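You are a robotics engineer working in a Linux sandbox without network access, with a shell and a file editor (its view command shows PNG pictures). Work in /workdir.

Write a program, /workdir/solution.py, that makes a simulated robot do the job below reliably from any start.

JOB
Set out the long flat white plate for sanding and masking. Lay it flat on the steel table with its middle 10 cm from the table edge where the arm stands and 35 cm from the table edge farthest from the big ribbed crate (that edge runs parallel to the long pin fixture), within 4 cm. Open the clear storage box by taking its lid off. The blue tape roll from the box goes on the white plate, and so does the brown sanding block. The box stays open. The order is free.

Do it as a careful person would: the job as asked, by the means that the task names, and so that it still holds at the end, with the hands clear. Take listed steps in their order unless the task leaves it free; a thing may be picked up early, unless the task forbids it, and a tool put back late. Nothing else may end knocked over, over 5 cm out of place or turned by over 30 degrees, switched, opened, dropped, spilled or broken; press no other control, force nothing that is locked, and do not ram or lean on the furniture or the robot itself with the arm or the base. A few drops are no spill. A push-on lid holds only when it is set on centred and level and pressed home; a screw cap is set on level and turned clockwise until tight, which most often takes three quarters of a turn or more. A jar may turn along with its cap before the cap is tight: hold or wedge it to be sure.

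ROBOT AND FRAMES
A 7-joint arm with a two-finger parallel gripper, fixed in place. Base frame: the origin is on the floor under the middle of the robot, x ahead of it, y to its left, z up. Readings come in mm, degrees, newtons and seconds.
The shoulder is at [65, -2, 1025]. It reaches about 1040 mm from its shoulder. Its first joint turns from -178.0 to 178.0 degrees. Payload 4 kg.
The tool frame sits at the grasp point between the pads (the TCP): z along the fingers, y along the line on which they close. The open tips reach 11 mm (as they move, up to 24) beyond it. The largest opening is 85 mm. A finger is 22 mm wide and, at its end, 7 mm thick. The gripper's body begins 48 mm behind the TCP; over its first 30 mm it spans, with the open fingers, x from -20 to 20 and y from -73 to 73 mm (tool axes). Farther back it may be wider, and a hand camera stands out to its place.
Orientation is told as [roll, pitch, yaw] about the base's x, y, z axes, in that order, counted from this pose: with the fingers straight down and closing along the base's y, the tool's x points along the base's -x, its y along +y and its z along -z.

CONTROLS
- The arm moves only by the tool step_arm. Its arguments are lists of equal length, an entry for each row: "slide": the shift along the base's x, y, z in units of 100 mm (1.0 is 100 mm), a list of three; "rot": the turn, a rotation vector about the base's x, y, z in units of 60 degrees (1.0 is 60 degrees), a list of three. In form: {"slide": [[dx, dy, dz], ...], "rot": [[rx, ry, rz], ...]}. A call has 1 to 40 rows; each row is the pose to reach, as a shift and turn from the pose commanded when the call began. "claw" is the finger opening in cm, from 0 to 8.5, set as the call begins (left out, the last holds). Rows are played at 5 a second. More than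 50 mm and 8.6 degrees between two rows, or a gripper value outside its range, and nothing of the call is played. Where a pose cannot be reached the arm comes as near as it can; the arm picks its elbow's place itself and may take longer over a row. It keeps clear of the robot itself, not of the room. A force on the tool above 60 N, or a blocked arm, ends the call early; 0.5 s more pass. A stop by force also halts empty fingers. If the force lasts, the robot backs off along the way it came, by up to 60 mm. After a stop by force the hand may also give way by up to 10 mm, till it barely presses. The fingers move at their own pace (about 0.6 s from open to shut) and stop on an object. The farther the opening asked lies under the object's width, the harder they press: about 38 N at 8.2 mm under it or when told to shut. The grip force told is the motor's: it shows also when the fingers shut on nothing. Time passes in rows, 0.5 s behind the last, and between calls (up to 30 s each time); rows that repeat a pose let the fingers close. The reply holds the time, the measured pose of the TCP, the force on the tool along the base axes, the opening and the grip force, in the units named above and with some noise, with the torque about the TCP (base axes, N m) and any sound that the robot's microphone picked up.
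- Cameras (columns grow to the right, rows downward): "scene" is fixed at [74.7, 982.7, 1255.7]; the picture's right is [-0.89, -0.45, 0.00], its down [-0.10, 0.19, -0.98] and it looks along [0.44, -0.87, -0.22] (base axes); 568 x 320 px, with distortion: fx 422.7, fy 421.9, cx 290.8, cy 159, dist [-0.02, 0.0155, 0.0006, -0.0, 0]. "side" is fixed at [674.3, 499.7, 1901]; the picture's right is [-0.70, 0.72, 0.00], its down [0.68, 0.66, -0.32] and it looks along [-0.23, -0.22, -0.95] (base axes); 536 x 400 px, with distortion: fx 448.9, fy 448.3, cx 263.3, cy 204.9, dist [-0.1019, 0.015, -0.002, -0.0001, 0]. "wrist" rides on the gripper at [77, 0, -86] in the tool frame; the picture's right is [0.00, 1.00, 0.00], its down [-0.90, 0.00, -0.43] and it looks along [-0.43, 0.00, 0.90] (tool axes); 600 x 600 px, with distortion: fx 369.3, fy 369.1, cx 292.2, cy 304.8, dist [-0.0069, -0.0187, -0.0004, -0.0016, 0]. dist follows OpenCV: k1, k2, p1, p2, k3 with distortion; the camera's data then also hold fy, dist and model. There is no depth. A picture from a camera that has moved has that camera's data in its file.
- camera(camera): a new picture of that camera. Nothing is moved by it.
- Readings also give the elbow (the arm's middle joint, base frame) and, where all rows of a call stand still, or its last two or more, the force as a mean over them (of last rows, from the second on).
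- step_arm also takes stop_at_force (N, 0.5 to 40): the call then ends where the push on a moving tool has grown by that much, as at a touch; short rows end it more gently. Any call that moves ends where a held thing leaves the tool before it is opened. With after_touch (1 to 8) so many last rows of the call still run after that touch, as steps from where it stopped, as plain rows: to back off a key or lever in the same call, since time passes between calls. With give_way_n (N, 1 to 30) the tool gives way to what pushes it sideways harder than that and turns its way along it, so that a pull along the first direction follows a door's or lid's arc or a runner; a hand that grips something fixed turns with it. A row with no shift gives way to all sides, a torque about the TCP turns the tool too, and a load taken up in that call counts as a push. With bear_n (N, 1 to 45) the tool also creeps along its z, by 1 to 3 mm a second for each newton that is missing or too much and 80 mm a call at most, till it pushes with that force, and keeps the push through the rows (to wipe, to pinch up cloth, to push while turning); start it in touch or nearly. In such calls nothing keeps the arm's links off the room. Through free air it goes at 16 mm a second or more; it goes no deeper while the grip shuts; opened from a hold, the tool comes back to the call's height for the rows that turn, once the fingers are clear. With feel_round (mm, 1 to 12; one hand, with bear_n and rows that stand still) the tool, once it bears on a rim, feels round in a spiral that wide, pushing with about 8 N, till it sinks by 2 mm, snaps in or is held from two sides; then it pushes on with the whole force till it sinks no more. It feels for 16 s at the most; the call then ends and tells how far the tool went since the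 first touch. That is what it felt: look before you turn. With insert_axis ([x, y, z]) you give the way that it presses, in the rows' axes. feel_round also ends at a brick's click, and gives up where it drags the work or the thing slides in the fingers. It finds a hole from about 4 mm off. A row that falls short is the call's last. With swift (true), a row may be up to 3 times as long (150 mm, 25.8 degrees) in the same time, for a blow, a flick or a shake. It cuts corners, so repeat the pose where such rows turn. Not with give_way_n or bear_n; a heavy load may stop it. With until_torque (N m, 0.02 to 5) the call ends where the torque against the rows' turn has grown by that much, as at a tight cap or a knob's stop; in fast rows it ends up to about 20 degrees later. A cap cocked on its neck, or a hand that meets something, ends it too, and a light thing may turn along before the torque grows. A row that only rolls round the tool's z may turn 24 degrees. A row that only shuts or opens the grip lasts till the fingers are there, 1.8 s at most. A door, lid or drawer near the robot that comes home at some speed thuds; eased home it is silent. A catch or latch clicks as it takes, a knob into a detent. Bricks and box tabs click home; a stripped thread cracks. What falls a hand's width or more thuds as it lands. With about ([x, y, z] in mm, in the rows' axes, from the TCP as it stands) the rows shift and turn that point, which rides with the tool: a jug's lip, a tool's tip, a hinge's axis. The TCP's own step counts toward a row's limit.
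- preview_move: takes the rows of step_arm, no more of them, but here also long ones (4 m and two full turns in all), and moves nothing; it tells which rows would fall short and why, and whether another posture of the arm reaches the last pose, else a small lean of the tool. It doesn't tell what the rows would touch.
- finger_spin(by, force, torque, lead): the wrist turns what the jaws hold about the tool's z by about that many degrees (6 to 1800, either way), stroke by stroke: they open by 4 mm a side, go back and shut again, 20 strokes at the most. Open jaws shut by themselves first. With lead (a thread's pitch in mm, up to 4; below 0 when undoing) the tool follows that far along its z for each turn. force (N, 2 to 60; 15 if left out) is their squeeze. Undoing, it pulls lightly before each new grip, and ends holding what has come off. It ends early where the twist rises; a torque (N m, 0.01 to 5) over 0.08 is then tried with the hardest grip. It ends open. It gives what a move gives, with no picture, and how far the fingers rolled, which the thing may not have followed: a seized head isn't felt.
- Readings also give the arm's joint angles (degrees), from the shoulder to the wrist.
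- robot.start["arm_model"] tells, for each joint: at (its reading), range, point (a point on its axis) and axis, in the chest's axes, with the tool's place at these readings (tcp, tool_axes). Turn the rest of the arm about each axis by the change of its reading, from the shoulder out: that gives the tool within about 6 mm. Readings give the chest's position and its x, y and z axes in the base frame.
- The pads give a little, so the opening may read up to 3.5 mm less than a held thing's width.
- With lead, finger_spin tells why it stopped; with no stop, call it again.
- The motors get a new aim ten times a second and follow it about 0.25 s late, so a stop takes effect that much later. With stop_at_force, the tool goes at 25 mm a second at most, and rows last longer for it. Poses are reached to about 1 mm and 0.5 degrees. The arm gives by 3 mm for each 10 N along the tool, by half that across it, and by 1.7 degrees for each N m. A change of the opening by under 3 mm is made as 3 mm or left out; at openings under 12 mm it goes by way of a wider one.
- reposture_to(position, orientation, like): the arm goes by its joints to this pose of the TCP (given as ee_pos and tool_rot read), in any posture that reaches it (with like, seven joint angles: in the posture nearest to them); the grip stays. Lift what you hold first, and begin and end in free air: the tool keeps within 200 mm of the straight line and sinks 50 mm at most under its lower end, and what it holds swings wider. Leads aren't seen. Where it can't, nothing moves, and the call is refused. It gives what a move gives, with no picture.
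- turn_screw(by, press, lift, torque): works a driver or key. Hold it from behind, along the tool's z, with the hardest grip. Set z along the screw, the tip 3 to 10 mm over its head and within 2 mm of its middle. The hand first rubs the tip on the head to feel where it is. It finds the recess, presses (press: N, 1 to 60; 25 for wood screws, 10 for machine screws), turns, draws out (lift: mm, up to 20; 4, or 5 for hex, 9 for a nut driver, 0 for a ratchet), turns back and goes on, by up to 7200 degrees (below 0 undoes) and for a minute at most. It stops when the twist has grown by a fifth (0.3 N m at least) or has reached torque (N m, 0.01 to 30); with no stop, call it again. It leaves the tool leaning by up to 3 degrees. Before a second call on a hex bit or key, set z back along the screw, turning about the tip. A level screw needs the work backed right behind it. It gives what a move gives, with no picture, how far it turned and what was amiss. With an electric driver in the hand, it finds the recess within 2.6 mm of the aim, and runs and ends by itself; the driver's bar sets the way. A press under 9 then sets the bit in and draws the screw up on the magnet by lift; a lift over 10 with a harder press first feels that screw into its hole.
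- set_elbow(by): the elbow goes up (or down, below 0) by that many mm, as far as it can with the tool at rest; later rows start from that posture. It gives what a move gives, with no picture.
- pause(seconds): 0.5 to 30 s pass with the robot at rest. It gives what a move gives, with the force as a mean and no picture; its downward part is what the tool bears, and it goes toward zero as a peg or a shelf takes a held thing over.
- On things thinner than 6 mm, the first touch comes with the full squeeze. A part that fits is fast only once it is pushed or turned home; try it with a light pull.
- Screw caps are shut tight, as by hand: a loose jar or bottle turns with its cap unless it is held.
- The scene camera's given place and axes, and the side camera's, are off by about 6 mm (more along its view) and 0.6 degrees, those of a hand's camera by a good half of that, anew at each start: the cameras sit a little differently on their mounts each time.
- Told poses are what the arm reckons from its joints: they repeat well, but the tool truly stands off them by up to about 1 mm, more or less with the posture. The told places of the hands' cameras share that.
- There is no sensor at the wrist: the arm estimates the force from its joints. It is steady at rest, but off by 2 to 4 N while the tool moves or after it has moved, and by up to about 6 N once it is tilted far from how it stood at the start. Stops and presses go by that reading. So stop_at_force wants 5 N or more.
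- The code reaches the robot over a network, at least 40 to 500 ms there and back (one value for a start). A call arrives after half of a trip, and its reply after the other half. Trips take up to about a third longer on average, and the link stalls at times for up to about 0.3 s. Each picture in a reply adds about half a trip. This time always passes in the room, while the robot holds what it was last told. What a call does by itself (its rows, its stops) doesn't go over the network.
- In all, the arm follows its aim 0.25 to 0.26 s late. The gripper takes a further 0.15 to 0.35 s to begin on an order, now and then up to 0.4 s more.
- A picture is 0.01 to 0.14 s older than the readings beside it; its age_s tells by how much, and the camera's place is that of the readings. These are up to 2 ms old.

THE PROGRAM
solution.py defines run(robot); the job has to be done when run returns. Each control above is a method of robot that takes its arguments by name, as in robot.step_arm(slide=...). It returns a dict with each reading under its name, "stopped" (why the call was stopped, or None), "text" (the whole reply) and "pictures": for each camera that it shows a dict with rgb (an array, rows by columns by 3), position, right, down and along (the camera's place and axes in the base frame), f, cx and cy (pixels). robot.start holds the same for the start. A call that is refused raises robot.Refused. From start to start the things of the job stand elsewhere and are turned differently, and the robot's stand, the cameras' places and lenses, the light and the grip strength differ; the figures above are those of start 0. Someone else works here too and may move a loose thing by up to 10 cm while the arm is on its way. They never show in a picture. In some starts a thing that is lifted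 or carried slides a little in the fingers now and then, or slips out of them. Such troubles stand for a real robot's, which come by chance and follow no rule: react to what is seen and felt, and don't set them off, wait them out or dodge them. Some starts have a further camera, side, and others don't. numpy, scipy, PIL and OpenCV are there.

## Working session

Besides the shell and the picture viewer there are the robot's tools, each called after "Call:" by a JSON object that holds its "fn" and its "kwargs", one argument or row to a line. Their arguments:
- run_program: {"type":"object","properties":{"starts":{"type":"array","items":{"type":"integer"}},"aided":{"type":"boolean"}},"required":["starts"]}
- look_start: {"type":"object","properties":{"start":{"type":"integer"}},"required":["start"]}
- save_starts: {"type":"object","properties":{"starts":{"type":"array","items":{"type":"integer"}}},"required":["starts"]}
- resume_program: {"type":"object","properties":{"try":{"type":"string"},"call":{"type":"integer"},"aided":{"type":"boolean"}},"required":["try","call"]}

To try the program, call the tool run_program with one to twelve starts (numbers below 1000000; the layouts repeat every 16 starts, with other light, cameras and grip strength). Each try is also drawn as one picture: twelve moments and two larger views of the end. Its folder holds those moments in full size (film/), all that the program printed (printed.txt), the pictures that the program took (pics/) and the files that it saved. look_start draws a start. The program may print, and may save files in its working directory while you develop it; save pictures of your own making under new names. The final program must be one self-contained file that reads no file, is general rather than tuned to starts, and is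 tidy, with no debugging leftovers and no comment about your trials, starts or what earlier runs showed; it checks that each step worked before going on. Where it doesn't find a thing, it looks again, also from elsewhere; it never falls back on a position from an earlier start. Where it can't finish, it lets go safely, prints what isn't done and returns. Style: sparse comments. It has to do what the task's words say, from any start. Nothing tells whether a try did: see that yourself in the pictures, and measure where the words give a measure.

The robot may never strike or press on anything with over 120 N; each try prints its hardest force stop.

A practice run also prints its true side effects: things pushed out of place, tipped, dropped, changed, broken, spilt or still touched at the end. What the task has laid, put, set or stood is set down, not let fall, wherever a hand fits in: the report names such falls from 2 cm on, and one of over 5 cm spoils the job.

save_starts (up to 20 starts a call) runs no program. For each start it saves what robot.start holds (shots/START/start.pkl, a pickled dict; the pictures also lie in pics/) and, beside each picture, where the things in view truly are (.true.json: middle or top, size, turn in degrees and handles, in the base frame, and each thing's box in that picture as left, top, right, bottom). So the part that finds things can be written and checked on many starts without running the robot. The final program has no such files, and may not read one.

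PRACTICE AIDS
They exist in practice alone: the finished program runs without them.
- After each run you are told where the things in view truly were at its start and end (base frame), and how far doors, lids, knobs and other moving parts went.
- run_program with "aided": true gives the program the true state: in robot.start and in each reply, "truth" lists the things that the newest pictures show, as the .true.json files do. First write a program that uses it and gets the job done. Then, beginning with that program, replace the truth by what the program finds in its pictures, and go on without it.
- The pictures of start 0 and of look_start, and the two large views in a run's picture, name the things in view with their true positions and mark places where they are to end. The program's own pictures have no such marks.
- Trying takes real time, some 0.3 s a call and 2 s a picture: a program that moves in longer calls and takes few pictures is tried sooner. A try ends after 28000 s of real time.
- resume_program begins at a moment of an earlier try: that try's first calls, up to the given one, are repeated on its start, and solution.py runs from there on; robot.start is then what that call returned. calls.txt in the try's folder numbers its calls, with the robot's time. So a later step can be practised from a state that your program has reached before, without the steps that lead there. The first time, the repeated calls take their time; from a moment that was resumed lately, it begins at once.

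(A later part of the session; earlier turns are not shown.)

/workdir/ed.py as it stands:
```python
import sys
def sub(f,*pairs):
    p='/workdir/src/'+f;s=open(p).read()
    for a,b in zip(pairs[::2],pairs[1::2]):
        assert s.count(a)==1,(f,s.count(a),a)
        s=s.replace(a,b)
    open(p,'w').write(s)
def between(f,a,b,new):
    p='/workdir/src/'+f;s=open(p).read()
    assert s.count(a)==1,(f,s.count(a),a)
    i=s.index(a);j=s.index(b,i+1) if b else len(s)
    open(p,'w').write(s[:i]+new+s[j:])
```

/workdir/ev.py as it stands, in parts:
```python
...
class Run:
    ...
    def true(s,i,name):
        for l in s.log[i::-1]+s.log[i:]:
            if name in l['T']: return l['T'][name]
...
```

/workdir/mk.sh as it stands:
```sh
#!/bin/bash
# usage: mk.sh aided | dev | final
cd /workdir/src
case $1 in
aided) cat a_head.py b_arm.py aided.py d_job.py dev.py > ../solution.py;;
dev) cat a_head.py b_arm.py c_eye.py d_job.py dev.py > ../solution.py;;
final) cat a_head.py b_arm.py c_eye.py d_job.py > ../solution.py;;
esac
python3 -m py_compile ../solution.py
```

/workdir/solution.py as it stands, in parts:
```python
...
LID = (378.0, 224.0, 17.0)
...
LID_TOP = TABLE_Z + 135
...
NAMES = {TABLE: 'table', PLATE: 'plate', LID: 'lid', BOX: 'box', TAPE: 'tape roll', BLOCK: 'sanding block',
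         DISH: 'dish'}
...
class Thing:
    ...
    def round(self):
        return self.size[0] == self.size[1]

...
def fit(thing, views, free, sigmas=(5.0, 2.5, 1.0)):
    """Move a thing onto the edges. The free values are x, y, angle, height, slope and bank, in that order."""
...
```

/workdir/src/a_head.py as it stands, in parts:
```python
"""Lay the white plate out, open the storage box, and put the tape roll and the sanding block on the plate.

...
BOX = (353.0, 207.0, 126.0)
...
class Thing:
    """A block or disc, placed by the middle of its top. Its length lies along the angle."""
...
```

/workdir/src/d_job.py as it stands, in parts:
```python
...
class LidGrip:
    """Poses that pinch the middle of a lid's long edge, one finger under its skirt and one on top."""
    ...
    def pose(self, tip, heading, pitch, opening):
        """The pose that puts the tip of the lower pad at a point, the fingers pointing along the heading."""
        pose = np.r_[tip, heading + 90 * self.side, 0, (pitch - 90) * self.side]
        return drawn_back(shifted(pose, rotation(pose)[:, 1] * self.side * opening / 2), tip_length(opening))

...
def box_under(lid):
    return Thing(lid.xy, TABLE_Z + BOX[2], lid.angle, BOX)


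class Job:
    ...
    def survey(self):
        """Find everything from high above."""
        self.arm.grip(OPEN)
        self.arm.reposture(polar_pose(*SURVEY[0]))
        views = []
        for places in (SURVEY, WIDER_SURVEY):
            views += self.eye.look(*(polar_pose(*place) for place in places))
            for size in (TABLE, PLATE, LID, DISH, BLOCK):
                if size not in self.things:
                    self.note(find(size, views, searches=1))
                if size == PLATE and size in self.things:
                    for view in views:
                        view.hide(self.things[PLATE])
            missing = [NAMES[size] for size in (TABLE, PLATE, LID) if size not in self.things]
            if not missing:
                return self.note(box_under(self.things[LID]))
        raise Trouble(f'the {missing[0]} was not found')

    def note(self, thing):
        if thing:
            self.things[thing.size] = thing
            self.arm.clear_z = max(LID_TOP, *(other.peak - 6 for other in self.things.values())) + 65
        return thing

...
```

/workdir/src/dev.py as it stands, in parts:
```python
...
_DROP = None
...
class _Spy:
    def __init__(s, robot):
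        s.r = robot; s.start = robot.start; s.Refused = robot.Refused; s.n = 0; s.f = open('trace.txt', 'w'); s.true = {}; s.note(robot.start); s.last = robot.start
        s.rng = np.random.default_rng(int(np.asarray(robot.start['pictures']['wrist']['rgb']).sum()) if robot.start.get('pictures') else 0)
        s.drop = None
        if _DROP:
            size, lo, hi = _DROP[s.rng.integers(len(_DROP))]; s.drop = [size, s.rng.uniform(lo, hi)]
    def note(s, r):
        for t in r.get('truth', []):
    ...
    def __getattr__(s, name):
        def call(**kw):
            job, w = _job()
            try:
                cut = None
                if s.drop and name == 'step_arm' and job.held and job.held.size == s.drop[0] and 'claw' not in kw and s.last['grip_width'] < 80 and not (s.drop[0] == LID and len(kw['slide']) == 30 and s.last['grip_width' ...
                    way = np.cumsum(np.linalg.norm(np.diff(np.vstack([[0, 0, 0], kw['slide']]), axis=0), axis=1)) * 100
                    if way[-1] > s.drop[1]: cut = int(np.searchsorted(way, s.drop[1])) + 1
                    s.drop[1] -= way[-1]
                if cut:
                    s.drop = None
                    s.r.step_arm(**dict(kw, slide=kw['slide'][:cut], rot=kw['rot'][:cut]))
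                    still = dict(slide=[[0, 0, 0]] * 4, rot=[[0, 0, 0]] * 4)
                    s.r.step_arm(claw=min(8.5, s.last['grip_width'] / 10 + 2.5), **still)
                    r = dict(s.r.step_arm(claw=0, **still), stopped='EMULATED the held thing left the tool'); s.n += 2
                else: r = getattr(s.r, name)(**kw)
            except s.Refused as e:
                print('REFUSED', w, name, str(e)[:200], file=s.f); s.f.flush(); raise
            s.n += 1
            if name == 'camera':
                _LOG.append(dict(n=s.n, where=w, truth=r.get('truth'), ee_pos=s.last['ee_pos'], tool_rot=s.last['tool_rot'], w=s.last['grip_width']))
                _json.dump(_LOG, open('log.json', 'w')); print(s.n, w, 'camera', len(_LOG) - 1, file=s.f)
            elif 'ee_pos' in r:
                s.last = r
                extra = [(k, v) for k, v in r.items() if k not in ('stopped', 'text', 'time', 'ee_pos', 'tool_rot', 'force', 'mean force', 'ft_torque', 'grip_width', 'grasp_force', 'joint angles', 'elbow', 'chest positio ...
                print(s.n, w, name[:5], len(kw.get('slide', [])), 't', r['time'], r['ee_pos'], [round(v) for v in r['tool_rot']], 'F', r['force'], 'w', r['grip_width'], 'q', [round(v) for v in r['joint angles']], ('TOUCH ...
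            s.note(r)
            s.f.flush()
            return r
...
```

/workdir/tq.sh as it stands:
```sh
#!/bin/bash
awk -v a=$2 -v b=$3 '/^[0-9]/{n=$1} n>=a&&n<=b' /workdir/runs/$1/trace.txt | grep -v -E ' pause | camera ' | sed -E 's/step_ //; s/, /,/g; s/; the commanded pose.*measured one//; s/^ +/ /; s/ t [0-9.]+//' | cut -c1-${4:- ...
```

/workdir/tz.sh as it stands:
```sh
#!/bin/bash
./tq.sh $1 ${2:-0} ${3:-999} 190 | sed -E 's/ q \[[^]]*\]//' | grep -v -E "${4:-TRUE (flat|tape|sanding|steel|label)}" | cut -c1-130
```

```bash
cd /workdir && for s in 27 14; do grep -E 'lid' runs/021_start$s/trace.txt | grep -v -E ' pause | camera ' | sed -E 's/step_ //; s/, /,/g; s/ t [0-9.]+//; s/^ +//; s/storage box //' | cut -c1-140 | head -32; done; grep -h 'FIND' runs/021_*/trace.txt | awk '$3==4 || $4==4' | sed -E 's/ +FIND //'
```

```text
TRUE lid (693.0,85.0,1026.0) -174.0 0
FIND lid 4 693,84,1034 a96 s0 b0 q0.94 err -0,-1,-1 tilt 0 18.4s
FIND lid 1 692,84,1034 a96 s0 b0 q0.97 err -1,-1,-0 tilt 0 0.3s
42 hook_lid:982 repos 0 [560.8,70.3,1210.4] [42,0,-84] F [0.3,-1.4,1.0] w 85.3 q [1,-2,-8,93,2,47,86]  
45 hook_lid:986 6 [560.0,71.0,1113.2] [42,0,-84] F [0.0,-0.2,0.4] w 58.5 q [1,0,-8,109,5,29,84]  
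46 hook_lid:987 4 [560.4,69.9,1073.6] [42,0,-84] F [0.6,0.3,1.0] w 58.5 q [1,3,-8,114,6,21,83]  
47 hook_lid:988 13 [593.9,74.1,1037.3] [42,0,-84] F [-0.3,-0.1,0.3] w 58.5 q [4,10,-6,114,12,15,76]  
48 hook_lid:990 3 [601.7,75.8,1036.8] [42,0,-84] F [-1.4,-0.9,0.5] w 58.5 q [6,11,-4,112,13,16,75] TOUCH 
49 lift_lid:1003 3 [594.1,73.0,1036.8] [42,0,-84] F [0.6,0.9,-0.6] w 58.5 q [3,10,-6,114,11,14,78]  
50 lift_lid:1005 3 [592.2,72.8,1036.4] [43,0,-84] F [-5.4,-1.1,0.6] w 40.3 q [4,9,-5,115,13,13,76]  
51 lift_lid:1006 30 [623.5,77.4,1157.0] [53,0,-84] F [0.8,0.4,-0.2] w 16.9 q [1,4,-8,106,10,18,79]  [('heard','pop')]
TRUE lid (717.0,88.0,1086.0) -174.0 37
52 lift_lid:1014 9 [567.9,71.4,1202.7] [54,0,-84] F [2.3,-1.1,-1.3] w 16.9 q [0,-6,-8,107,3,26,85]  
TRUE lid (660.0,83.0,1131.0) -174.0 38
53 lift_lid:1015 25 [505.6,517.8,1200.2] [54,0,-90] F [0.7,-0.4,-1.1] w 16.9 q [54,39,-36,53,75,86,8]  
TRUE lid (598.0,520.0,1128.0) -180.0 38
54 lift_lid:1016 9 [505.9,516.3,1074.8] [54,0,-90] F [-0.8,-0.7,0.0] w 16.9 q [52,42,-34,70,79,78,-10]  
TRUE lid (598.0,517.0,1002.0) 179.0 38
55 lift_lid:1017 8 [505.4,518.2,1045.5] [55,0,-90] F [-0.5,-0.9,4.0] w 16.9 q [52,44,-33,74,81,76,-15]  
TRUE lid (599.0,519.0,974.0) 180.0 37
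56 lay_lid:1027 3 [505.3,518.1,1044.9] [55,0,-90] F [0.0,-0.3,0.1] w 44.7 q [53,44,-33,74,81,76,-16]  
TRUE lid (595.0,520.0,969.0) 180.0 33
57 lay_lid:1028 14 [491.3,517.8,943.0] [53,0,-90] F [0.0,-0.2,0.0] w 44.7 q [54,50,-30,81,85,71,-28]  
TRUE lid (597.0,519.0,918.0) 180.0 5
58 lay_lid:1029 8 [490.9,517.5,937.3] [53,0,-90] F [-0.2,-0.9,0.4] w 44.7 q [54,50,-29,82,85,70,-29] TOUCH 
TRUE lid (598.0,518.0,915.0) 180.0 3
59 lay_lid:1031 10 [460.9,518.1,938.8] [53,0,-90] F [0.7,-0.5,-0.9] w 44.7 q [57,49,-30,84,84,72,-32]  
TRUE lid (599.0,518.0,908.0) 180.0 0
60 lay_lid:1032 3 [445.9,517.7,1019.3] [53,0,-90] F [1.0,-0.9,-0.9] w 44.7 q [58,42,-32,80,78,77,-22]  
FIND lid 1 599,518,918 a90 s0 b0 q0.91 err 0,-0,1 tilt 0 0.3s
FIND lid 1 599,518,918 a90 s0 b0 q0.91 err -0,-0,1 tilt 0 0.4s
TRUE lid (642.0,52.0,1026.0) -174.0 0
FIND lid 4 641,50,1032 a96 s0 b0 q0.93 err -1,-2,-2 tilt 0 20.7s
FIND lid 1 641,50,1033 a96 s0 b0 q0.99 err -1,-2,-2 tilt 0 0.3s
42 hook_lid:982 repos 0 [509.5,35.5,1209.9] [42,0,-84] F [-1.8,1.4,0.4] w 85.3 q [-4,-9,-5,99,-5,48,97]  
45 hook_lid:986 6 [510.1,34.9,1113.1] [42,0,-84] F [-2.2,1.0,0.2] w 58.4 q [-3,-7,-5,116,-6,30,98]  
46 hook_lid:987 4 [509.1,35.2,1074.1] [42,0,-83] F [-2.0,1.0,-0.4] w 58.4 q [-2,-5,-4,122,-9,22,101]  
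47 hook_lid:988 13 [542.7,38.8,1036.9] [42,0,-84] F [-1.7,1.4,1.1] w 58.4 q [-1,3,-4,122,-9,14,101]  
48 hook_lid:990 3 [551.2,39.4,1036.3] [42,0,-84] F [-3.4,0.0,-0.6] w 58.8 q [-1,4,-4,121,-8,14,100] TOUCH 
49 lift_lid:1003 3 [542.9,39.5,1037.6] [42,0,-83] F [-2.6,1.2,0.2] w 58.4 q [-2,3,-5,122,-10,13,102]  
50 lift_lid:1005 3 [540.5,38.8,1036.3] [43,0,-84] F [-7.1,-0.1,-0.5] w 40.0 q [-2,2,-5,123,-11,12,103]  
51 lift_lid:1006 30 [574.2,42.7,1158.1] [53,0,-84] F [-0.7,1.8,-1.3] w 16.8 q [0,-4,-3,113,-9,18,101]  [('heard','pop')]
TRUE lid (671.0,54.0,1085.0) -175.0 37
52 lift_lid:1014 9 [517.8,35.4,1202.1] [54,0,-84] F [-1.3,1.3,-1.4] w 16.8 q [0,-14,-1,113,-9,27,101]  
TRUE lid (614.0,47.0,1129.0) -175.0 38
53 lift_lid:1015 26 [566.5,494.5,1201.0] [54,0,-90] F [-1.3,0.7,-3.0] w 16.8 q [43,42,-50,52,85,86,11]  
TRUE lid (663.0,498.0,1127.0) 180.0 38
54 lift_lid:1016 9 [566.4,494.9,1073.7] [54,0,-90] F [-0.5,0.2,-1.3] w 16.8 q [40,46,-48,69,88,80,-7]  
TRUE lid (662.0,497.0,998.0) 179.0 39
55 lift_lid:1017 8 [565.6,494.5,1044.8] [54,0,-90] F [-2.2,1.6,1.7] w 16.8 q [40,48,-48,73,91,78,-12]  
TRUE lid (664.0,497.0,973.0) 179.0 36
56 lay_lid:1027 3 [566.7,493.9,1044.0] [54,1,-90] F [-1.3,0.4,-0.6] w 45.2 q [39,48,-48,73,91,78,-12]  
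TRUE lid (660.0,496.0,967.0) 180.0 32
57 lay_lid:1028 14 [550.7,495.0,943.4] [54,0,-91] F [-1.6,1.7,0.2] w 45.2 q [42,55,-44,80,96,76,-25]  
TRUE lid (660.0,497.0,917.0) 180.0 5
58 lay_lid:1029 8 [550.8,495.0,937.0] [54,0,-91] F [-0.5,1.5,-0.3] w 45.2 q [42,55,-44,80,97,76,-26] TOUCH 
TRUE lid (661.0,497.0,914.0) 180.0 3
59 lay_lid:1031 10 [520.6,495.6,938.3] [54,0,-91] F [-0.3,0.9,-1.2] w 45.2 q [44,54,-44,83,95,78,-29]  
TRUE lid (661.0,497.0,908.0) 180.0 0
60 lay_lid:1032 3 [505.4,494.6,1018.1] [54,0,-91] F [-1.6,1.1,0.0] w 45.2 q [44,47,-47,80,90,81,-21]  
FIND lid 1 661,494,917 a90 s0 b0 q0.92 err -0,-3,1 tilt 0 0.3s
FIND lid 1 661,494,917 a90 s0 b0 q0.92 err -0,-3,0 tilt 0 0.5s
table 4 291,898,900 a-0 s0 b0 q1.00 12.1s
plate 4 738,129,1041 a-0 s0 b0 q0.88 err 0,-1,-0 tilt 0 15.6s
lid 4 760,133,1037 a96 s0 b0 q0.83 err -0,-2,3 tilt 0 18.5s
dish 4 477,150,942 a1 s0 b0 q0.84 err -1,0,0 tilt 0 3.3s
sanding block 4 477,150,947 a-0 s0 b0 q1.03 err -1,-0,-1 tilt 0 15.4s
table 4 243,845,900 a-0 s0 b0 q0.95 14.2s
plate 4 619,45,1042 a0 s0 b0 q0.79 err -1,-2,1 tilt 0 15.9s
lid 4 641,50,1032 a96 s0 b0 q0.93 err -1,-2,-2 tilt 0 20.7s
dish 4 360,62,942 a13 s0 b0 q0.90 err -0,-5,0 tilt 0 2.9s
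sanding block 4 360,64,949 a1 s0 b0 q1.00 err 0,-3,1 tilt 0 16.1s
table 4 243,848,900 a-0 s0 b0 q0.97 14.9s
plate 4 671,79,1041 a-0 s0 b0 q0.84 err -0,-1,0 tilt 0 20.2s
lid 4 693,84,1034 a96 s0 b0 q0.94 err -0,-1,-1 tilt 0 18.4s
dish 4 410,99,942 a1 s0 b0 q0.87 err -1,-1,0 tilt 0 2.5s
sanding block 4 410,99,949 a0 s0 b0 q1.03 err -1,-1,1 tilt 0 14.6s
table 4 293,902,900 a0 s0 b0 q0.99 15.7s
plate 4 640,130,1041 a-0 s0 b0 q0.88 err 2,0,0 tilt 0 15.4s
lid 4 662,135,1035 a96 s0 b0 q0.88 err 2,-0,0 tilt 0 16.6s
dish 4 380,149,942 a-4 s0 b0 q0.87 err 2,-1,0 tilt 0 1.4s
sanding block 4 379,150,945 a0 s0 b0 q0.94 err 1,-0,-3 tilt 0 7.7s
table 4 289,901,900 a0 s0 b0 q1.03 15.4s
plate 4 669,61,1042 a0 s0 b0 q0.88 err -1,0,1 tilt 0 16.5s
lid 4 692,67,1034 a96 s0 b0 q0.96 err -0,1,-0 tilt 0 17.8s
dish 4 409,81,942 a3 s0 b0 q0.93 err -1,-0,0 tilt 0 1.2s
sanding block 4 409,81,947 a0 s0 b0 q1.05 err -1,0,-1 tilt 0 8.6s
table 4 243,951,900 a0 s0 b0 q0.98 14.1s
plate 4 621,255,1040 a0 s0 b0 q0.73 err 1,-0,-1 tilt 0 20.1s
lid 4 642,261,1028 a96 s-1 b-6 q0.85 err 0,1,-7 tilt 6 19.6s
dish 4 362,274,942 a14 s0 b0 q0.90 err 2,-1,0 tilt 0 3.7s
sanding block 4 362,274,946 a0 s0 b0 q0.96 err 2,-1,-2 tilt 0 11.7s
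```

```bash
cd /workdir && python3 - <<'E'
from ed import *
sub('dev.py', '''        s.drop = None
        if _DROP:
            size, lo, hi = _DROP[s.rng.integers(len(_DROP))]; s.drop = [size, s.rng.uniform(lo, hi)]
''', '''        s.drops = {size: [size, s.rng.uniform(lo, hi)] for size, lo, hi in _DROP or []}
        if _DROP: print('drops', {NAMES[k]: round(v[1]) for k, v in s.drops.items()}, file=s.f)
''', '''                cut = None
''', '''                cut = None; s.drop = job and job.held and s.drops.get(job.held.size)
''', "                    s.drop = None\n", "                    del s.drops[s.drop[0]]\n")
sub('d_job.py', "                return self.note(box_under(self.things[LID]))", "                return self.note(box_under(fit(replace(self.things[LID].level, top=LID_TOP), views, 3)))")
E
cat > mkd.sh <<'E'
#!/bin/bash
# mkd.sh "[(LID,10,600)]"
cd /workdir; ./mk.sh dev; sed -i "s/^_DROP = None/_DROP = $1/" solution.py; python3 -m py_compile solution.py
E
chmod +x mkd.sh; ./mkd.sh "[(PLATE,30,560),(LID,10,640),(TAPE,20,520),(BLOCK,20,400)]"
cat > sd.sh <<'E'
#!/bin/bash
# sd.sh prefix : what followed each drop
for d in /workdir/runs/$1_*; do echo "== $(basename $d) $(head -8 $d/trace.txt | grep drops | tr -d "'")"; grep -E 'BAD|None|REFUSED|left the|out of reach|stopped in|blocked|push_lid:[0-9]+ step_ [0-9]+ .*TOUCH' $d/trace.txt | grep -v -E "sanding block 4 None" | sed -E 's/ q \[[^]]*\]//; s/step_ //; s/, /,/g; s/; the commanded pose.*measured one//; s/^ +//; s/ t [0-9.]+//; s/EMULATED the held thing left the tool/EMU/; s/ F \[[^]]*\] w [0-9.]+ EMU/ EMU/' | cut -c1-${2:-130}; done
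E
chmod +x sd.sh
```

```text
(no output)
```

Call:
{"fn": "run_program", "kwargs": {
  "starts": [0,1,2,3,6,13],
  "aided": true
}}

```text
start 0: the program ran to its end; ended at 596 s after 301 calls; force stops 0; side effects: white plate was dropped, not set down; flat white plate was let fall 8 cm into its place; picture: runs/022_start0/film.png
truly, at the start (base frame, mm): flat white plate middle [620.0, 206.0, 1038.0], turned 180.0 degrees; bare table strip top [370.0, 245.0, 900.0], turned 180.0 degrees; clear storage box middle [642.0, 211.0, 963.0], turned -174.0 degrees; tape roll middle [651.0, 319.0, 990.0], turned 180.0 degrees; sanding block middle [360.0, 226.0, 933.0], turned 180.0 degrees; steel parts dish middle [360.0, 226.0, 921.0], turned 180.0 degrees
truly, at the end (base frame, mm): flat white plate middle [345.0, 501.0, 903.0], turned -115.0 degrees; bare table strip top [370.0, 245.0, 900.0], turned 180.0 degrees; clear storage box middle [645.0, 211.0, 963.0], turned -173.0 degrees; tape roll middle [371.0, 553.0, 918.0], turned -143.0 degrees; sanding block middle [314.0, 432.0, 921.0], turned -115.0 degrees; steel parts dish middle [360.0, 226.0, 921.0], turned -180.0 degrees; sealed pack of bushes middle [632.0, 317.0, 941.0], turned -173.0 degrees; sealed pack of bushes middle [645.0, 211.0, 947.0], turned -173.0 degrees
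Interrupted: EMULATED the held thing left the tool
Interrupted: EMULATED the held thing left the tool
Interrupted: EMULATED the held thing left the tool
Interrupted: the tape roll is no longer where it was
Interrupted: the hand cannot get at the tape roll
Interrupted: a finger landed on something beside the tape roll
Interrupted: a finger landed on something beside the tape roll
Done.

start 1: the program ran to its end; ended at 208 s after 128 calls; force stops 0; side effects: white plate was dropped, not set down; white plate doesn't lie flat; flat white plate was let fall 13 cm into its place; picture: runs/022_start1/film.png
truly, at the start (base frame, mm): flat white plate middle [620.0, 232.0, 1038.0], turned 180.0 degrees; bare table strip top [370.0, 295.0, 900.0], turned 180.0 degrees; clear storage box middle [642.0, 237.0, 963.0], turned -174.0 degrees; tape roll middle [651.0, 345.0, 990.0], turned 180.0 degrees; sanding block middle [360.0, 252.0, 933.0], turned 180.0 degrees
truly, at the end (base frame, mm): flat white plate middle [469.0, 410.0, 933.0], turned -107.0 degrees; bare table strip top [370.0, 295.0, 900.0], turned 180.0 degrees; clear storage box middle [642.0, 237.0, 963.0], turned -174.0 degrees; tape roll middle [651.0, 345.0, 990.0], turned 180.0 degrees; sanding block middle [360.0, 252.0, 933.0], turned 180.0 degrees; steel parts dish middle [360.0, 252.0, 921.0], turned 180.0 degrees; storage box lid middle [642.0, 237.0, 1026.0], turned -174.0 degrees
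Interrupted: EMULATED the held thing left the tool
Interrupted: the hand cannot get at the plate
Interrupted: the hand cannot get at the plate
Interrupted: the hand cannot get at the plate
Interrupted: the hand cannot get at the plate
Interrupted: the hand cannot get at the plate
Interrupted: the hand cannot get at the plate
Interrupted: the hand cannot get at the plate
Not done: laying the plate out; taking the lid off; putting the tape roll on the plate; putting the sanding block on the plate

start 2: the program ran to its end; ended at 415 s after 203 calls; force stops 0; side effects: none; picture: runs/022_start2/film.png
truly, at the start (base frame, mm): flat white plate middle [620.0, 282.0, 1038.0], turned 180.0 degrees; bare table strip top [370.0, 295.0, 900.0], turned 180.0 degrees; clear storage box middle [642.0, 287.0, 963.0], turned -174.0 degrees; tape roll middle [651.0, 395.0, 990.0], turned 180.0 degrees; sanding block middle [360.0, 302.0, 933.0], turned 180.0 degrees; steel parts dish middle [360.0, 302.0, 921.0], turned 180.0 degrees; storage box lid middle [642.0, 287.0, 1026.0], turned -174.0 degrees; label roll middle [676.0, 206.0, 960.0], turned -174.0 degrees; sealed pack of bushes middle [642.0, 287.0, 947.0], turned -174.0 degrees
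truly, at the end (base frame, mm): flat white plate middle [341.0, 559.0, 903.0], turned -54.0 degrees; bare table strip top [370.0, 295.0, 900.0], turned 180.0 degrees; clear storage box middle [643.0, 287.0, 963.0], turned -174.0 degrees; tape roll middle [308.0, 607.0, 918.0], turned 156.0 degrees; sanding block middle [387.0, 499.0, 921.0], turned -54.0 degrees; steel parts dish middle [360.0, 302.0, 921.0], turned -180.0 degrees; sealed pack of bushes middle [631.0, 394.0, 941.0], turned -174.0 degrees; sealed pack of bushes middle [643.0, 287.0, 947.0], turned -174.0 degrees; storage box lid middle [549.0, 705.0, 908.0], turned -159.0 degrees; label roll middle [676.0, 206.0, 961.0], turned -174.0 degrees
Interrupted: EMULATED the held thing left the tool
Interrupted: EMULATED the held thing left the tool
Interrupted: EMULATED the held thing left the tool
Done.

start 3: the program ran to its end; ended at 499 s after 218 calls; force stops 0; side effects: none; picture: runs/022_start3/film.png
truly, at the start (base frame, mm): flat white plate middle [664.0, 180.0, 1038.0], turned 180.0 degrees; bare table strip top [370.0, 345.0, 900.0], turned 180.0 degrees; clear storage box middle [686.0, 185.0, 963.0], turned -174.0 degrees; tape roll middle [695.0, 293.0, 990.0], turned 180.0 degrees; sanding block middle [404.0, 200.0, 933.0], turned 180.0 degrees; steel parts dish middle [404.0, 200.0, 921.0], turned 180.0 degrees; storage box lid middle [686.0, 185.0, 1026.0], turned -174.0 degrees; label roll middle [720.0, 104.0, 960.0], turned -174.0 degrees
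truly, at the end (base frame, mm): flat white plate middle [342.0, 599.0, 903.0], turned -90.0 degrees; bare table strip top [370.0, 345.0, 900.0], turned 180.0 degrees; clear storage box middle [691.0, 185.0, 963.0], turned -174.0 degrees; tape roll middle [342.0, 655.0, 918.0], turned -154.0 degrees; sanding block middle [343.0, 524.0, 921.0], turned -90.0 degrees; steel parts dish middle [404.0, 199.0, 921.0], turned -180.0 degrees; storage box lid middle [616.0, 617.0, 908.0], turned -170.0 degrees; sealed pack of bushes middle [679.0, 292.0, 941.0], turned -174.0 degrees
Interrupted: EMULATED the held thing left the tool
Interrupted: EMULATED the held thing left the tool
Interrupted: EMULATED the held thing left the tool
Interrupted: EMULATED the held thing left the tool
Done.

start 6: the program ran to its end; ended at 477 s after 241 calls; force stops 0; side effects: none; picture: runs/022_start6/film.png
truly, at the start (base frame, mm): flat white plate middle [620.0, 120.0, 1038.0], turned 180.0 degrees; bare table strip top [370.0, 245.0, 900.0], turned 180.0 degrees; clear storage box middle [642.0, 125.0, 963.0], turned -174.0 degrees; tape roll middle [651.0, 233.0, 990.0], turned 180.0 degrees; sanding block middle [360.0, 140.0, 933.0], turned 180.0 degrees; steel parts dish middle [360.0, 140.0, 921.0], turned 180.0 degrees; storage box lid middle [642.0, 125.0, 1026.0], turned -174.0 degrees; sealed pack of bushes middle [631.0, 232.0, 941.0], turned -174.0 degrees; sealed pack of bushes middle [642.0, 125.0, 947.0], turned -174.0 degrees; label roll middle [676.0, 44.0, 960.0], turned -174.0 degrees
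truly, at the end (base frame, mm): flat white plate middle [340.0, 501.0, 903.0], turned -90.0 degrees; bare table strip top [370.0, 245.0, 900.0], turned 180.0 degrees; clear storage box middle [643.0, 125.0, 963.0], turned -174.0 degrees; tape roll middle [338.0, 557.0, 918.0], turned 129.0 degrees; sanding block middle [340.0, 427.0, 921.0], turned -90.0 degrees; steel parts dish middle [360.0, 140.0, 921.0], turned 180.0 degrees; sealed pack of bushes middle [631.0, 232.0, 941.0], turned -174.0 degrees; storage box lid middle [639.0, 573.0, 908.0], turned -179.0 degrees
Interrupted: EMULATED the held thing left the tool
Interrupted: EMULATED the held thing left the tool
Interrupted: a finger did not get under the lid
Interrupted: EMULATED the held thing left the tool
Interrupted: EMULATED the held thing left the tool
Done.

start 13: the program ran to its end; ended at 586 s after 267 calls; force stops 0; side effects: blue tape was dropped, not set down; white plate was dropped, not set down; picture: runs/022_start13/film.png
truly, at the start (base frame, mm): flat white plate middle [620.0, 189.0, 1038.0], turned 180.0 degrees; bare table strip top [370.0, 295.0, 900.0], turned 180.0 degrees; clear storage box middle [642.0, 194.0, 963.0], turned -174.0 degrees; tape roll middle [651.0, 302.0, 990.0], turned 180.0 degrees; sanding block middle [360.0, 209.0, 933.0], turned 180.0 degrees; steel parts dish middle [360.0, 209.0, 921.0], turned 180.0 degrees
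truly, at the end (base frame, mm): flat white plate middle [343.0, 552.0, 903.0], turned -90.0 degrees; bare table strip top [370.0, 295.0, 900.0], turned 180.0 degrees; clear storage box middle [642.0, 194.0, 963.0], turned -174.0 degrees; tape roll middle [343.0, 609.0, 918.0], turned -121.0 degrees; sanding block middle [344.0, 476.0, 921.0], turned -90.0 degrees; steel parts dish middle [361.0, 208.0, 921.0], turned -180.0 degrees; sealed pack of bushes middle [631.0, 301.0, 941.0], turned -174.0 degrees; storage box lid middle [617.0, 632.0, 908.0], turned -169.0 degrees; sealed pack of bushes middle [643.0, 194.0, 947.0], turned -174.0 degrees
Interrupted: EMULATED the held thing left the tool
Interrupted: stopped in row 11: the held thing left the tool; the commanded pose is now the measured one
Interrupted: stopped in row 12: the held thing left the tool; the commanded pose is now the measured one
Interrupted: EMULATED the held thing left the tool
Interrupted: EMULATED the held thing left the tool
Interrupted: EMULATED the held thing left the tool
Done.
```

```bash
cd /workdir; ./sd.sh 022
```

```text
== 022_start0 drops {plate: 427, lid: 124, tape roll: 175, sanding block: 361}
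FIND sanding block 4 358,224,920 a178 s30 b4 q0.67 err -9,-3,-26 tilt 30 BAD 6.3s
32 transfer:965 22 [356.4,488.5,1010.0] [0,2,-117] EMU 
78 lift_lid:1015 23 [516.9,235.6,1203.4] [54,0,-83] EMU 
134 transfer:965 21 [569.0,376.6,1076.1] [0,18,-121] EMU 
FIND tape roll 1 None 1.5s
FIND tape roll 2 None 3.9s
FIND tape roll 4 592,360,1007 a-5 s4 b34 q0.53 err 6,8,-18 tilt -25 BAD 7.6s
FIND tape roll 1 None 4.5s
FIND tape roll 1 None 1.6s
FIND tape roll 2 None 3.1s
FIND tape roll 4 591,359,1007 a11 s14 b31 q0.53 err 5,8,-18 tilt -25 BAD 6.8s
== 022_start1 drops {plate: 254, lid: 51, tape roll: 105, sanding block: 71}
FIND lid 4 640,236,1024 a96 s-1 b-9 q0.87 err -0,-1,-11 tilt 9 BAD 24.5s
32 transfer:965 25 [460.9,412.5,1082.2] [0,4,-111] EMU 
== 022_start13 drops {plate: 115, lid: 202, tape roll: 282, sanding block: 311}
32 transfer:965 25 [555.7,273.2,1071.3] [0,2,-159] EMU 
53 transfer:965 20 [438.3,427.2,1069.3] [0,0,-122] F [-0.9,1.2,1.4] w 65.5 stopped in row 11: the held thing left the tool; the co
74 transfer:965 12 [342.6,553.5,950.8] [0,0,-90] F [0.3,0.9,2.2] w 25.5 stopped in row 12: the held thing left the tool; the comma
120 lift_lid:1015 24 [516.6,300.7,1202.8] [54,0,-83] EMU 
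122 release:1116 36 [516.8,300.2,1153.6] [54,0,-83] F [-1.5,0.2,-1.1] w 0.0 stopped in row 13: the held thing left the tool; the c
182 transfer:965 24 [496.1,446.9,1075.1] [0,20,-120] EMU 
227 transfer:965 19 [344.6,465.5,961.3] [0,0,-94] EMU 
== 022_start2 drops {plate: 103, lid: 176, tape roll: 375, sanding block: 377}
32 transfer:965 26 [558.9,340.1,1071.5] [0,8,-154] EMU 
78 lift_lid:1015 23 [501.3,369.2,1203.1] [54,0,-81] EMU 
140 transfer:965 23 [394.6,547.3,1024.4] [0,18,-114] EMU 
== 022_start3 drops {plate: 233, lid: 49, tape roll: 391, sanding block: 336}
32 transfer:965 28 [529.5,351.4,1067.7] [0,8,-143] EMU 
77 lift_lid:1014 9 [595.9,174.5,1193.7] [54,0,-84] EMU 
133 transfer:965 28 [482.8,499.3,1040.9] [0,28,-116] EMU 
178 transfer:965 20 [352.9,469.6,959.5] [0,0,-105] EMU 
180 <lambda>:1123 7 [352.4,469.1,977.3] [0,0,-105] F [-1.4,-0.2,-0.6] w 0.0 stopped in row 4: the held thing left the tool 
== 022_start6 drops {plate: 422, lid: 18, tape roll: 264, sanding block: 43}
32 transfer:965 26 [392.7,429.7,1008.0] [0,0,-107] EMU 
83 lift_lid:1014 9 [576.3,120.0,1184.2] [53,0,-84] EMU 
157 transfer:965 25 [514.4,362.2,1074.9] [0,20,-121] EMU 
201 transfer:964 2 [359.9,139.4,990.1] [0,0,-180] EMU 
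```

```bash
cd /workdir && ./tz.sh 022_start0 31 62 'TRUE (tape|sanding|steel|label|clear|storage)' | cut -c1-110; echo; ./tz.sh 022_start13 72 100 'TRUE (tape|sanding|steel|label|clear|storage)' | cut -c1-110;  echo; ./tz.sh 022_start13 181 208 'TRUE (flat|sanding|steel|label|clear|storage)' | cut -c1-110
```

```text
32 transfer:965 22 [356.4,488.5,1010.0] [0,2,-117] F [0.6,0.2,-0.2] w 0.0 EMULATED the held thing left the too
 TRUE flat white plate (356.0,486.0,903.0) -117.0 0
33 release:1113 3 [356.4,488.5,1010.0] [0,2,-117] F [0.5,0.2,-0.4] w 0.0  
34 <lambda>:1123 7 [355.5,487.6,1055.3] [0,2,-117] F [-0.1,-0.3,0.0] w 0.0  
35 stand_off:1102 7 [309.0,410.2,1213.4] [0,2,-117] F [1.3,1.3,-1.3] w 0.0  
36 stand_off:1103 3 [309.4,410.2,1213.1] [0,2,-117] F [1.1,1.0,-2.1] w 85.0  
37 stand_off:1104 repos 0 [309.6,409.9,1300.1] [0,24,-121] F [1.8,0.4,-0.3] w 85.0  
38 seek:779 2 [328.9,443.1,1266.6] [0,18,-121] F [1.9,-0.2,-0.3] w 85.0  
 FIND plate 1 358,488,905 a63 s0 b0 q0.83 err 2,2,-1 tilt 0 2.7s
41 close_in:930 7 [358.8,488.6,1102.3] [0,0,-117] F [0.1,-0.7,-0.9] w 85.0  
42 close_in:930 15 [358.4,487.8,959.9] [0,0,-117] F [0.2,-0.2,0.0] w 85.0  
 FIND plate 1 356,487,906 a63 s0 b0 q0.87 err 0,1,-0 tilt 0 1.0s
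45 transfer:946 4 [356.7,487.0,930.2] [0,0,-117] F [1.2,0.9,-0.1] w 85.0  
46 transfer:947 7 [356.0,487.3,911.0] [0,0,-117] F [2.0,-0.5,1.7] w 85.0 TOUCH 
47 transfer:953 1 [356.1,487.7,914.5] [0,0,-117] F [0.9,1.6,-1.5] w 85.0  
 FIND plate 1 356,487,906 a63 s0 b0 q0.71 err 0,1,0 tilt 0 0.3s
50 transfer:959 3 [355.7,487.8,914.8] [0,0,-117] F [-0.4,3.6,1.2] w 76.0  
51 transfer:962 2 [356.2,486.9,929.1] [0,0,-117] F [1.2,0.5,-6.9] w 76.0  
 TRUE flat white plate (356.0,485.0,917.0) -117.0 0
52 transfer:964 7 [356.5,486.7,985.2] [0,0,-117] F [1.2,0.7,-6.7] w 76.0  
 TRUE flat white plate (356.0,486.0,974.0) -117.0 0
53 transfer:965 1 [345.1,502.2,985.4] [0,0,-115] F [0.8,-0.3,-6.9] w 76.0  
 TRUE flat white plate (345.0,501.0,974.0) -116.0 0
54 transfer:966 6 [345.2,502.0,935.4] [0,0,-115] F [0.8,0.6,-5.4] w 76.0  
 TRUE flat white plate (345.0,501.0,924.0) -115.0 0
55 transfer:967 10 [344.8,501.9,914.7] [0,0,-115] F [0.9,2.0,-4.0] w 76.0 TOUCH 
 TRUE flat white plate (345.0,501.0,903.0) -115.0 0
56 transfer:969 3 [345.0,501.9,914.7] [0,0,-115] F [0.9,1.6,-0.6] w 85.0  
57 transfer:973 6 [344.6,501.6,960.0] [0,0,-115] F [1.0,0.8,-1.7] w 85.0  
58 seek:779 6 [344.1,501.4,1102.9] [0,0,-115] F [1.6,1.3,-1.8] w 85.0  
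59 seek:779 7 [319.4,456.5,1130.5] [0,18,-120] F [2.4,-1.3,-0.7] w 85.0  
 FIND plate 1 347,502,905 a65 s0 b0 q0.88 err 2,1,-1 tilt 0 0.3s
62 seek:779 13 [573.4,184.6,1315.4] [0,22,-160] F [0.2,-0.1,-0.6] w 85.0  

72 transfer:962 2 [403.5,450.4,927.9] [0,0,-140] F [-0.7,0.6,-7.0] w 75.8  
 TRUE flat white plate (402.0,449.0,917.0) -140.0 0
73 transfer:964 6 [403.6,450.2,978.7] [0,0,-140] F [-1.4,1.0,-5.9] w 75.8  
 TRUE flat white plate (402.0,449.0,968.0) -140.0 0
74 transfer:965 12 [342.6,553.5,950.8] [0,0,-90] F [0.3,0.9,2.2] w 25.5 stopped in row 12: the held thing left
 TRUE flat white plate (348.0,542.0,903.0) -95.0 0
75 release:1113 3 [342.6,553.4,950.8] [0,0,-90] F [-0.2,0.5,1.4] w 0.0  
76 <lambda>:1123 7 [342.3,553.4,995.6] [0,0,-90] F [-1.4,-0.5,0.2] w 0.0  
77 stand_off:1102 9 [269.6,410.9,1210.3] [0,0,-90] F [-0.4,0.6,-0.4] w 0.0  
78 stand_off:1103 3 [269.6,410.9,1210.2] [0,0,-90] F [-0.4,0.5,-0.5] w 85.1  
79 stand_off:1104 repos 0 [277.9,427.4,1300.4] [0,24,-117] F [-1.1,0.2,0.3] w 85.1  
80 seek:779 7 [318.6,506.0,1129.3] [0,18,-117] F [-2.9,0.5,-0.2] w 85.1  
 FIND plate 1 349,544,905 a85 s0 b0 q0.88 err 1,2,-1 tilt 0 1.3s
83 close_in:930 10 [344.8,535.3,1099.7] [0,0,-95] F [-1.0,1.5,-0.2] w 85.1  
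84 close_in:930 15 [348.5,543.7,960.0] [0,0,-95] F [-1.6,2.2,0.2] w 85.1  
 FIND plate 1 348,543,905 a85 s0 b0 q0.90 err 0,1,-1 tilt 0 0.2s
87 transfer:946 4 [349.0,543.2,930.6] [0,0,-95] F [-0.7,1.5,0.1] w 85.1  
88 transfer:947 7 [348.2,543.5,910.7] [0,0,-95] F [-0.8,0.4,0.9] w 85.1 TOUCH 
89 transfer:953 1 [348.8,543.3,913.9] [0,0,-95] F [-0.5,1.1,0.0] w 85.1  
 FIND plate 1 349,543,906 a85 s0 b0 q0.74 err 1,1,-0 tilt 0 0.2s
92 transfer:959 3 [348.8,542.9,914.3] [0,0,-95] F [0.8,1.0,1.6] w 75.8  
93 transfer:962 2 [349.0,542.8,927.9] [0,0,-95] F [-1.6,1.3,-6.5] w 75.8  
 TRUE flat white plate (349.0,542.0,917.0) -95.0 0
94 transfer:964 1 [348.7,543.0,937.2] [0,0,-95] F [-1.1,0.2,-7.2] w 75.8  
 TRUE flat white plate (349.0,541.0,926.0) -95.0 0
95 transfer:965 2 [342.5,552.7,934.7] [0,0,-90] F [-0.5,0.6,-6.2] w 75.8  
 TRUE flat white plate (343.0,551.0,924.0) -90.0 0
96 transfer:966 1 [343.0,553.1,936.7] [0,0,-90] F [0.1,-0.3,-5.5] w 75.8  
 TRUE flat white plate (343.0,552.0,926.0) -90.0 0
97 transfer:967 10 [341.8,553.7,914.4] [0,0,-90] F [-0.6,1.3,-5.3] w 75.8 TOUCH 
 TRUE flat white plate (342.0,552.0,903.0) -90.0 0
98 transfer:969 3 [341.5,553.2,914.1] [0,0,-90] F [0.1,-0.4,1.1] w 85.1  
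99 transfer:973 6 [341.8,553.4,959.5] [0,0,-90] F [-1.5,0.2,-1.2] w 85.1  
100 seek:779 6 [337.8,543.6,1099.6] [0,0,-90] F [-1.7,1.5,-0.6] w 85.1  

182 transfer:965 24 [496.1,446.9,1075.1] [0,20,-120] F [-0.7,-0.2,-0.6] w 0.0 EMULATED the held thing left the
 TRUE tape roll (499.0,448.0,912.0) -177.0 0
183 release:1113 3 [496.1,446.9,1075.1] [0,20,-120] F [-0.8,-0.2,-0.6] w 0.0  
184 <lambda>:1123 7 [488.3,434.1,1117.4] [0,20,-120] F [-2.0,0.7,-1.8] w 0.0  
185 stand_off:1102 3 [487.9,433.6,1208.6] [0,20,-120] F [-1.4,1.1,-0.8] w 0.0  
186 stand_off:1103 3 [488.0,433.5,1209.6] [0,20,-120] F [-2.1,-0.1,-1.3] w 85.1  
187 stand_off:1104 repos 0 [397.2,341.1,1300.7] [0,24,-135] F [-0.8,-0.8,0.0] w 85.1  
188 seek:779 6 [460.0,410.6,1174.9] [0,18,-134] F [-3.0,-0.2,0.9] w 85.1  
 FIND tape roll 1 499,450,922 a31 s0 b0 q1.11 err 0,2,-2 tilt 0 0.3s
191 close_in:930 10 [495.6,448.9,1099.7] [0,4,-164] F [-0.7,0.5,-1.8] w 85.1  
192 close_in:930 14 [495.6,448.9,969.6] [0,4,-164] F [-0.7,0.8,0.9] w 85.1  
 FIND tape roll 1 499,449,924 a41 s0 b0 q1.02 err 0,1,-0 tilt 0 0.4s
195 transfer:946 2 [496.4,448.2,951.4] [0,4,-164] F [-0.2,0.5,0.4] w 85.1  
196 transfer:947 8 [498.3,449.0,921.4] [0,4,-164] F [0.0,-0.1,1.4] w 85.1  
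 FIND tape roll 1 500,449,924 a33 s0 b0 q0.85 err 1,1,0 tilt 0 0.5s
199 transfer:959 3 [498.6,448.6,922.1] [0,4,-164] F [0.0,-0.4,1.4] w 75.5  
200 transfer:962 6 [497.4,448.6,951.3] [0,4,-164] F [-1.3,0.9,-1.1] w 75.5  
 TRUE tape roll (497.0,448.0,941.0) -177.0 0
201 transfer:964 11 [496.6,448.6,1072.1] [0,4,-164] F [-1.6,0.9,-0.4] w 75.1  
 TRUE tape roll (496.0,448.0,1062.0) -174.0 0
202 transfer:965 15 [342.4,610.8,953.1] [0,4,-115] F [1.0,-1.0,-0.2] w 74.4  
 TRUE tape roll (342.0,610.0,943.0) -121.0 0
203 transfer:966 1 [342.8,609.5,951.8] [0,4,-115] F [1.5,-0.3,0.1] w 74.4  
 TRUE tape roll (343.0,609.0,941.0) -121.0 0
204 transfer:967 10 [343.1,609.9,929.2] [0,4,-115] F [-2.9,1.4,1.9] w 74.4 TOUCH 
 TRUE tape roll (343.0,609.0,919.0) -121.0 0
205 transfer:969 3 [343.1,609.9,929.1] [0,4,-115] F [-2.7,1.5,1.4] w 85.1  
206 transfer:973 6 [342.8,610.1,973.8] [0,4,-115] F [-0.5,-0.3,-0.2] w 85.1  
207 seek:779 6 [326.0,573.3,1100.0] [0,4,-115] F [-0.7,-0.3,0.3] w 85.1  
208 seek:779 3 [321.8,565.1,1104.0] [0,18,-115] F [-0.4,-1.0,0.4] w 85.1  
```

```bash
cd /workdir && cat > falls.py <<'E'
import sys,re,glob
for d in sorted(glob.glob('runs/%s_*'%sys.argv[1])):
    L=open(d+'/trace.txt').read().split('\n');print(d)
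    for i,l in enumerate(L):
        if 'left the tool' in l:
            m=re.search(r'^(\d+) (\S+).*? t \S+ (\[.*?\])',l)
            nxt=[x.strip()[5:] for x in L[i+1:i+4] if 'TRUE' in x][:2]
            print('  ',m.group(1),m.group(2),m.group(3),'EMU' if 'EMU' in l else 'REAL','|'.join(nxt).replace(', ',','))
E
python3 falls.py 022
```

```text
runs/022_start0
   32 transfer:965 [356.4, 488.5, 1010.0] EMU flat white plate (356.0,486.0,903.0) -117.0 0
   78 lift_lid:1015 [516.9, 235.6, 1203.4] EMU storage box lid (623.0,252.0,1033.0) -173.0 3
   134 transfer:965 [569.0, 376.6, 1076.1] EMU tape roll (591.0,368.0,1037.0) -178.0 5
runs/022_start1
   32 transfer:965 [460.9, 412.5, 1082.2] EMU flat white plate (469.0,410.0,933.0) -107.0 7
runs/022_start13
   32 transfer:965 [555.7, 273.2, 1071.3] EMU flat white plate (553.0,274.0,1038.0) -159.0 0
   53 transfer:965 [438.3, 427.2, 1069.3] REAL flat white plate (402.0,449.0,903.0) -140.0 0|sanding block (361.0,208.0,935.0) -176.0 2
   74 transfer:965 [342.6, 553.5, 950.8] REAL flat white plate (348.0,542.0,903.0) -95.0 0
   120 lift_lid:1015 [516.6, 300.7, 1202.8] EMU storage box lid (611.0,308.0,1112.0) -173.0 46
   122 release:1116 [516.8, 300.2, 1153.6] REAL storage box lid (615.0,315.0,1032.0) -176.0 3
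   182 transfer:965 [496.1, 446.9, 1075.1] EMU tape roll (499.0,448.0,912.0) -177.0 0
   227 transfer:965 [344.6, 465.5, 961.3] EMU sanding block (345.0,464.0,921.0) -94.0 0
runs/022_start2
   32 transfer:965 [558.9, 340.1, 1071.5] EMU flat white plate (558.0,341.0,1038.0) -154.0 0
   78 lift_lid:1015 [501.3, 369.2, 1203.1] EMU storage box lid (595.0,382.0,1112.0) -171.0 46
   140 transfer:965 [394.6, 547.3, 1024.4] EMU tape roll (394.0,561.0,917.0) -178.0 9
runs/022_start3
   32 transfer:965 [529.5, 351.4, 1067.7] EMU flat white plate (477.0,390.0,903.0) -149.0 180|sanding block (405.0,200.0,934.0) -179.0 5
   77 lift_lid:1014 [595.9, 174.5, 1193.7] EMU storage box lid (688.0,185.0,1105.0) -174.0 45
   133 transfer:965 [482.8, 499.3, 1040.9] EMU tape roll (480.0,505.0,912.0) 153.0 0
   178 transfer:965 [352.9, 469.6, 959.5] EMU sanding block (375.0,460.0,921.0) -105.0 0
   180 <lambda>:1123 [352.4, 469.1, 977.3] REAL 
runs/022_start6
   32 transfer:965 [392.7, 429.7, 1008.0] EMU flat white plate (390.0,435.0,924.0) -109.0 5
   83 lift_lid:1014 [576.3, 120.0, 1184.2] EMU storage box lid (689.0,131.0,1026.0) -173.0 0
   157 transfer:965 [514.4, 362.2, 1074.9] EMU tape roll (485.0,335.0,912.0) 173.0 0
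   201 transfer:964 [359.9, 139.4, 990.1] EMU sanding block (360.0,140.0,934.0) 179.0 3
```

```bash
cd /workdir && cat >> src/dev.py <<'E'
_survey = Job.survey
def _dev_survey(self):
    r = _survey(self)
    t = _SPY.true.get('clear storage box')
    if t and np.linalg.norm(self.things[BOX].xy - t['centre'][:2]) > 20:
        self.note(Thing(np.array(t['centre'][:2], float), 1026.0, t['yaw'] + 90, BOX)); self.lid_grip = LidGrip(36, 1)
        print('dev: box from truth')
    return r
Job.survey = _dev_survey
E
./mk.sh dev; grep -n -E '^(5[2-9]) ' runs/022_start13/calls.txt | head -8; grep -n -E '^(7[5-9]) ' runs/016_start9/calls.txt
```

```text
52:52 117.7 s step_arm
53:53 120.5 s step_arm
54:54 122.0 s step_arm
55:55 124.3 s step_arm
56:56 126.4 s step_arm
57:57 128.7 s step_arm
58:58 130.7 s reposture_to
59:59 132.0 s step_arm
75:75 162.4 s step_arm
76:76 165.0 s step_arm
77:77 167.8 s step_arm
78:78 175.5 s step_arm
79:79 176.9 s step_arm
```

Call:
{"fn": "resume_program", "kwargs": {
  "try": "022_start13",
  "call": 57,
  "aided": true
}}

```text
start 13: the program ran to its end; ended at 492 s after 165 calls; force stops 0; side effects: none; picture: runs/023_start13/film.png
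truly, at the start (base frame, mm): flat white plate middle [620.0, 189.0, 1038.0], turned 180.0 degrees; bare table strip top [370.0, 295.0, 900.0], turned 180.0 degrees; clear storage box middle [642.0, 194.0, 963.0], turned -174.0 degrees; tape roll middle [651.0, 302.0, 990.0], turned 180.0 degrees; sanding block middle [360.0, 209.0, 933.0], turned 180.0 degrees; steel parts dish middle [360.0, 209.0, 921.0], turned 180.0 degrees
truly, at the end (base frame, mm): flat white plate middle [343.0, 552.0, 903.0], turned -90.0 degrees; bare table strip top [370.0, 295.0, 900.0], turned 180.0 degrees; clear storage box middle [642.0, 194.0, 963.0], turned -174.0 degrees; tape roll middle [343.0, 611.0, 918.0], turned -177.0 degrees; sanding block middle [344.0, 474.0, 921.0], turned -90.0 degrees; steel parts dish middle [361.0, 208.0, 921.0], turned -179.0 degrees; sealed pack of bushes middle [631.0, 301.0, 941.0], turned -174.0 degrees; storage box lid middle [616.0, 633.0, 908.0], turned -170.0 degrees; sealed pack of bushes middle [643.0, 194.0, 947.0], turned -174.0 degrees
Interrupted: stopped in row 12: the held thing left the tool; the commanded pose is now the measured one
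Interrupted: stopped in row 19: the held thing left the tool; the commanded pose is now the measured one
Done.
```

Call:
{"fn": "resume_program", "kwargs": {
  "try": "016_start9",
  "call": 81,
  "aided": true
}}

```text
start 9: the program ran to its end; ended at 475 s after 160 calls; force stops 0; side effects: none; picture: runs/024_start9/film.png
truly, at the start (base frame, mm): flat white plate middle [620.0, 255.0, 1038.0], turned 180.0 degrees; bare table strip top [370.0, 345.0, 900.0], turned 180.0 degrees; clear storage box middle [642.0, 260.0, 963.0], turned -174.0 degrees; tape roll middle [651.0, 368.0, 990.0], turned 180.0 degrees; sanding block middle [360.0, 275.0, 933.0], turned 180.0 degrees; steel parts dish middle [360.0, 275.0, 921.0], turned 180.0 degrees; storage box lid middle [642.0, 260.0, 1026.0], turned -174.0 degrees; label roll middle [676.0, 179.0, 960.0], turned -174.0 degrees; sealed pack of bushes middle [642.0, 260.0, 947.0], turned -174.0 degrees
truly, at the end (base frame, mm): flat white plate middle [342.0, 600.0, 903.0], turned -90.0 degrees; bare table strip top [370.0, 345.0, 900.0], turned 180.0 degrees; clear storage box middle [654.0, 226.0, 963.0], turned -171.0 degrees; tape roll middle [342.0, 659.0, 918.0], turned 172.0 degrees; sanding block middle [342.0, 526.0, 921.0], turned -91.0 degrees; steel parts dish middle [360.0, 275.0, 921.0], turned 180.0 degrees
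dev: box from truth
Interrupted: stopped in row 6: the held thing left the tool; the commanded pose is now the measured one
Interrupted: the arm fell short of a pose
Interrupted: the hand cannot get at the tape roll
Done.
```

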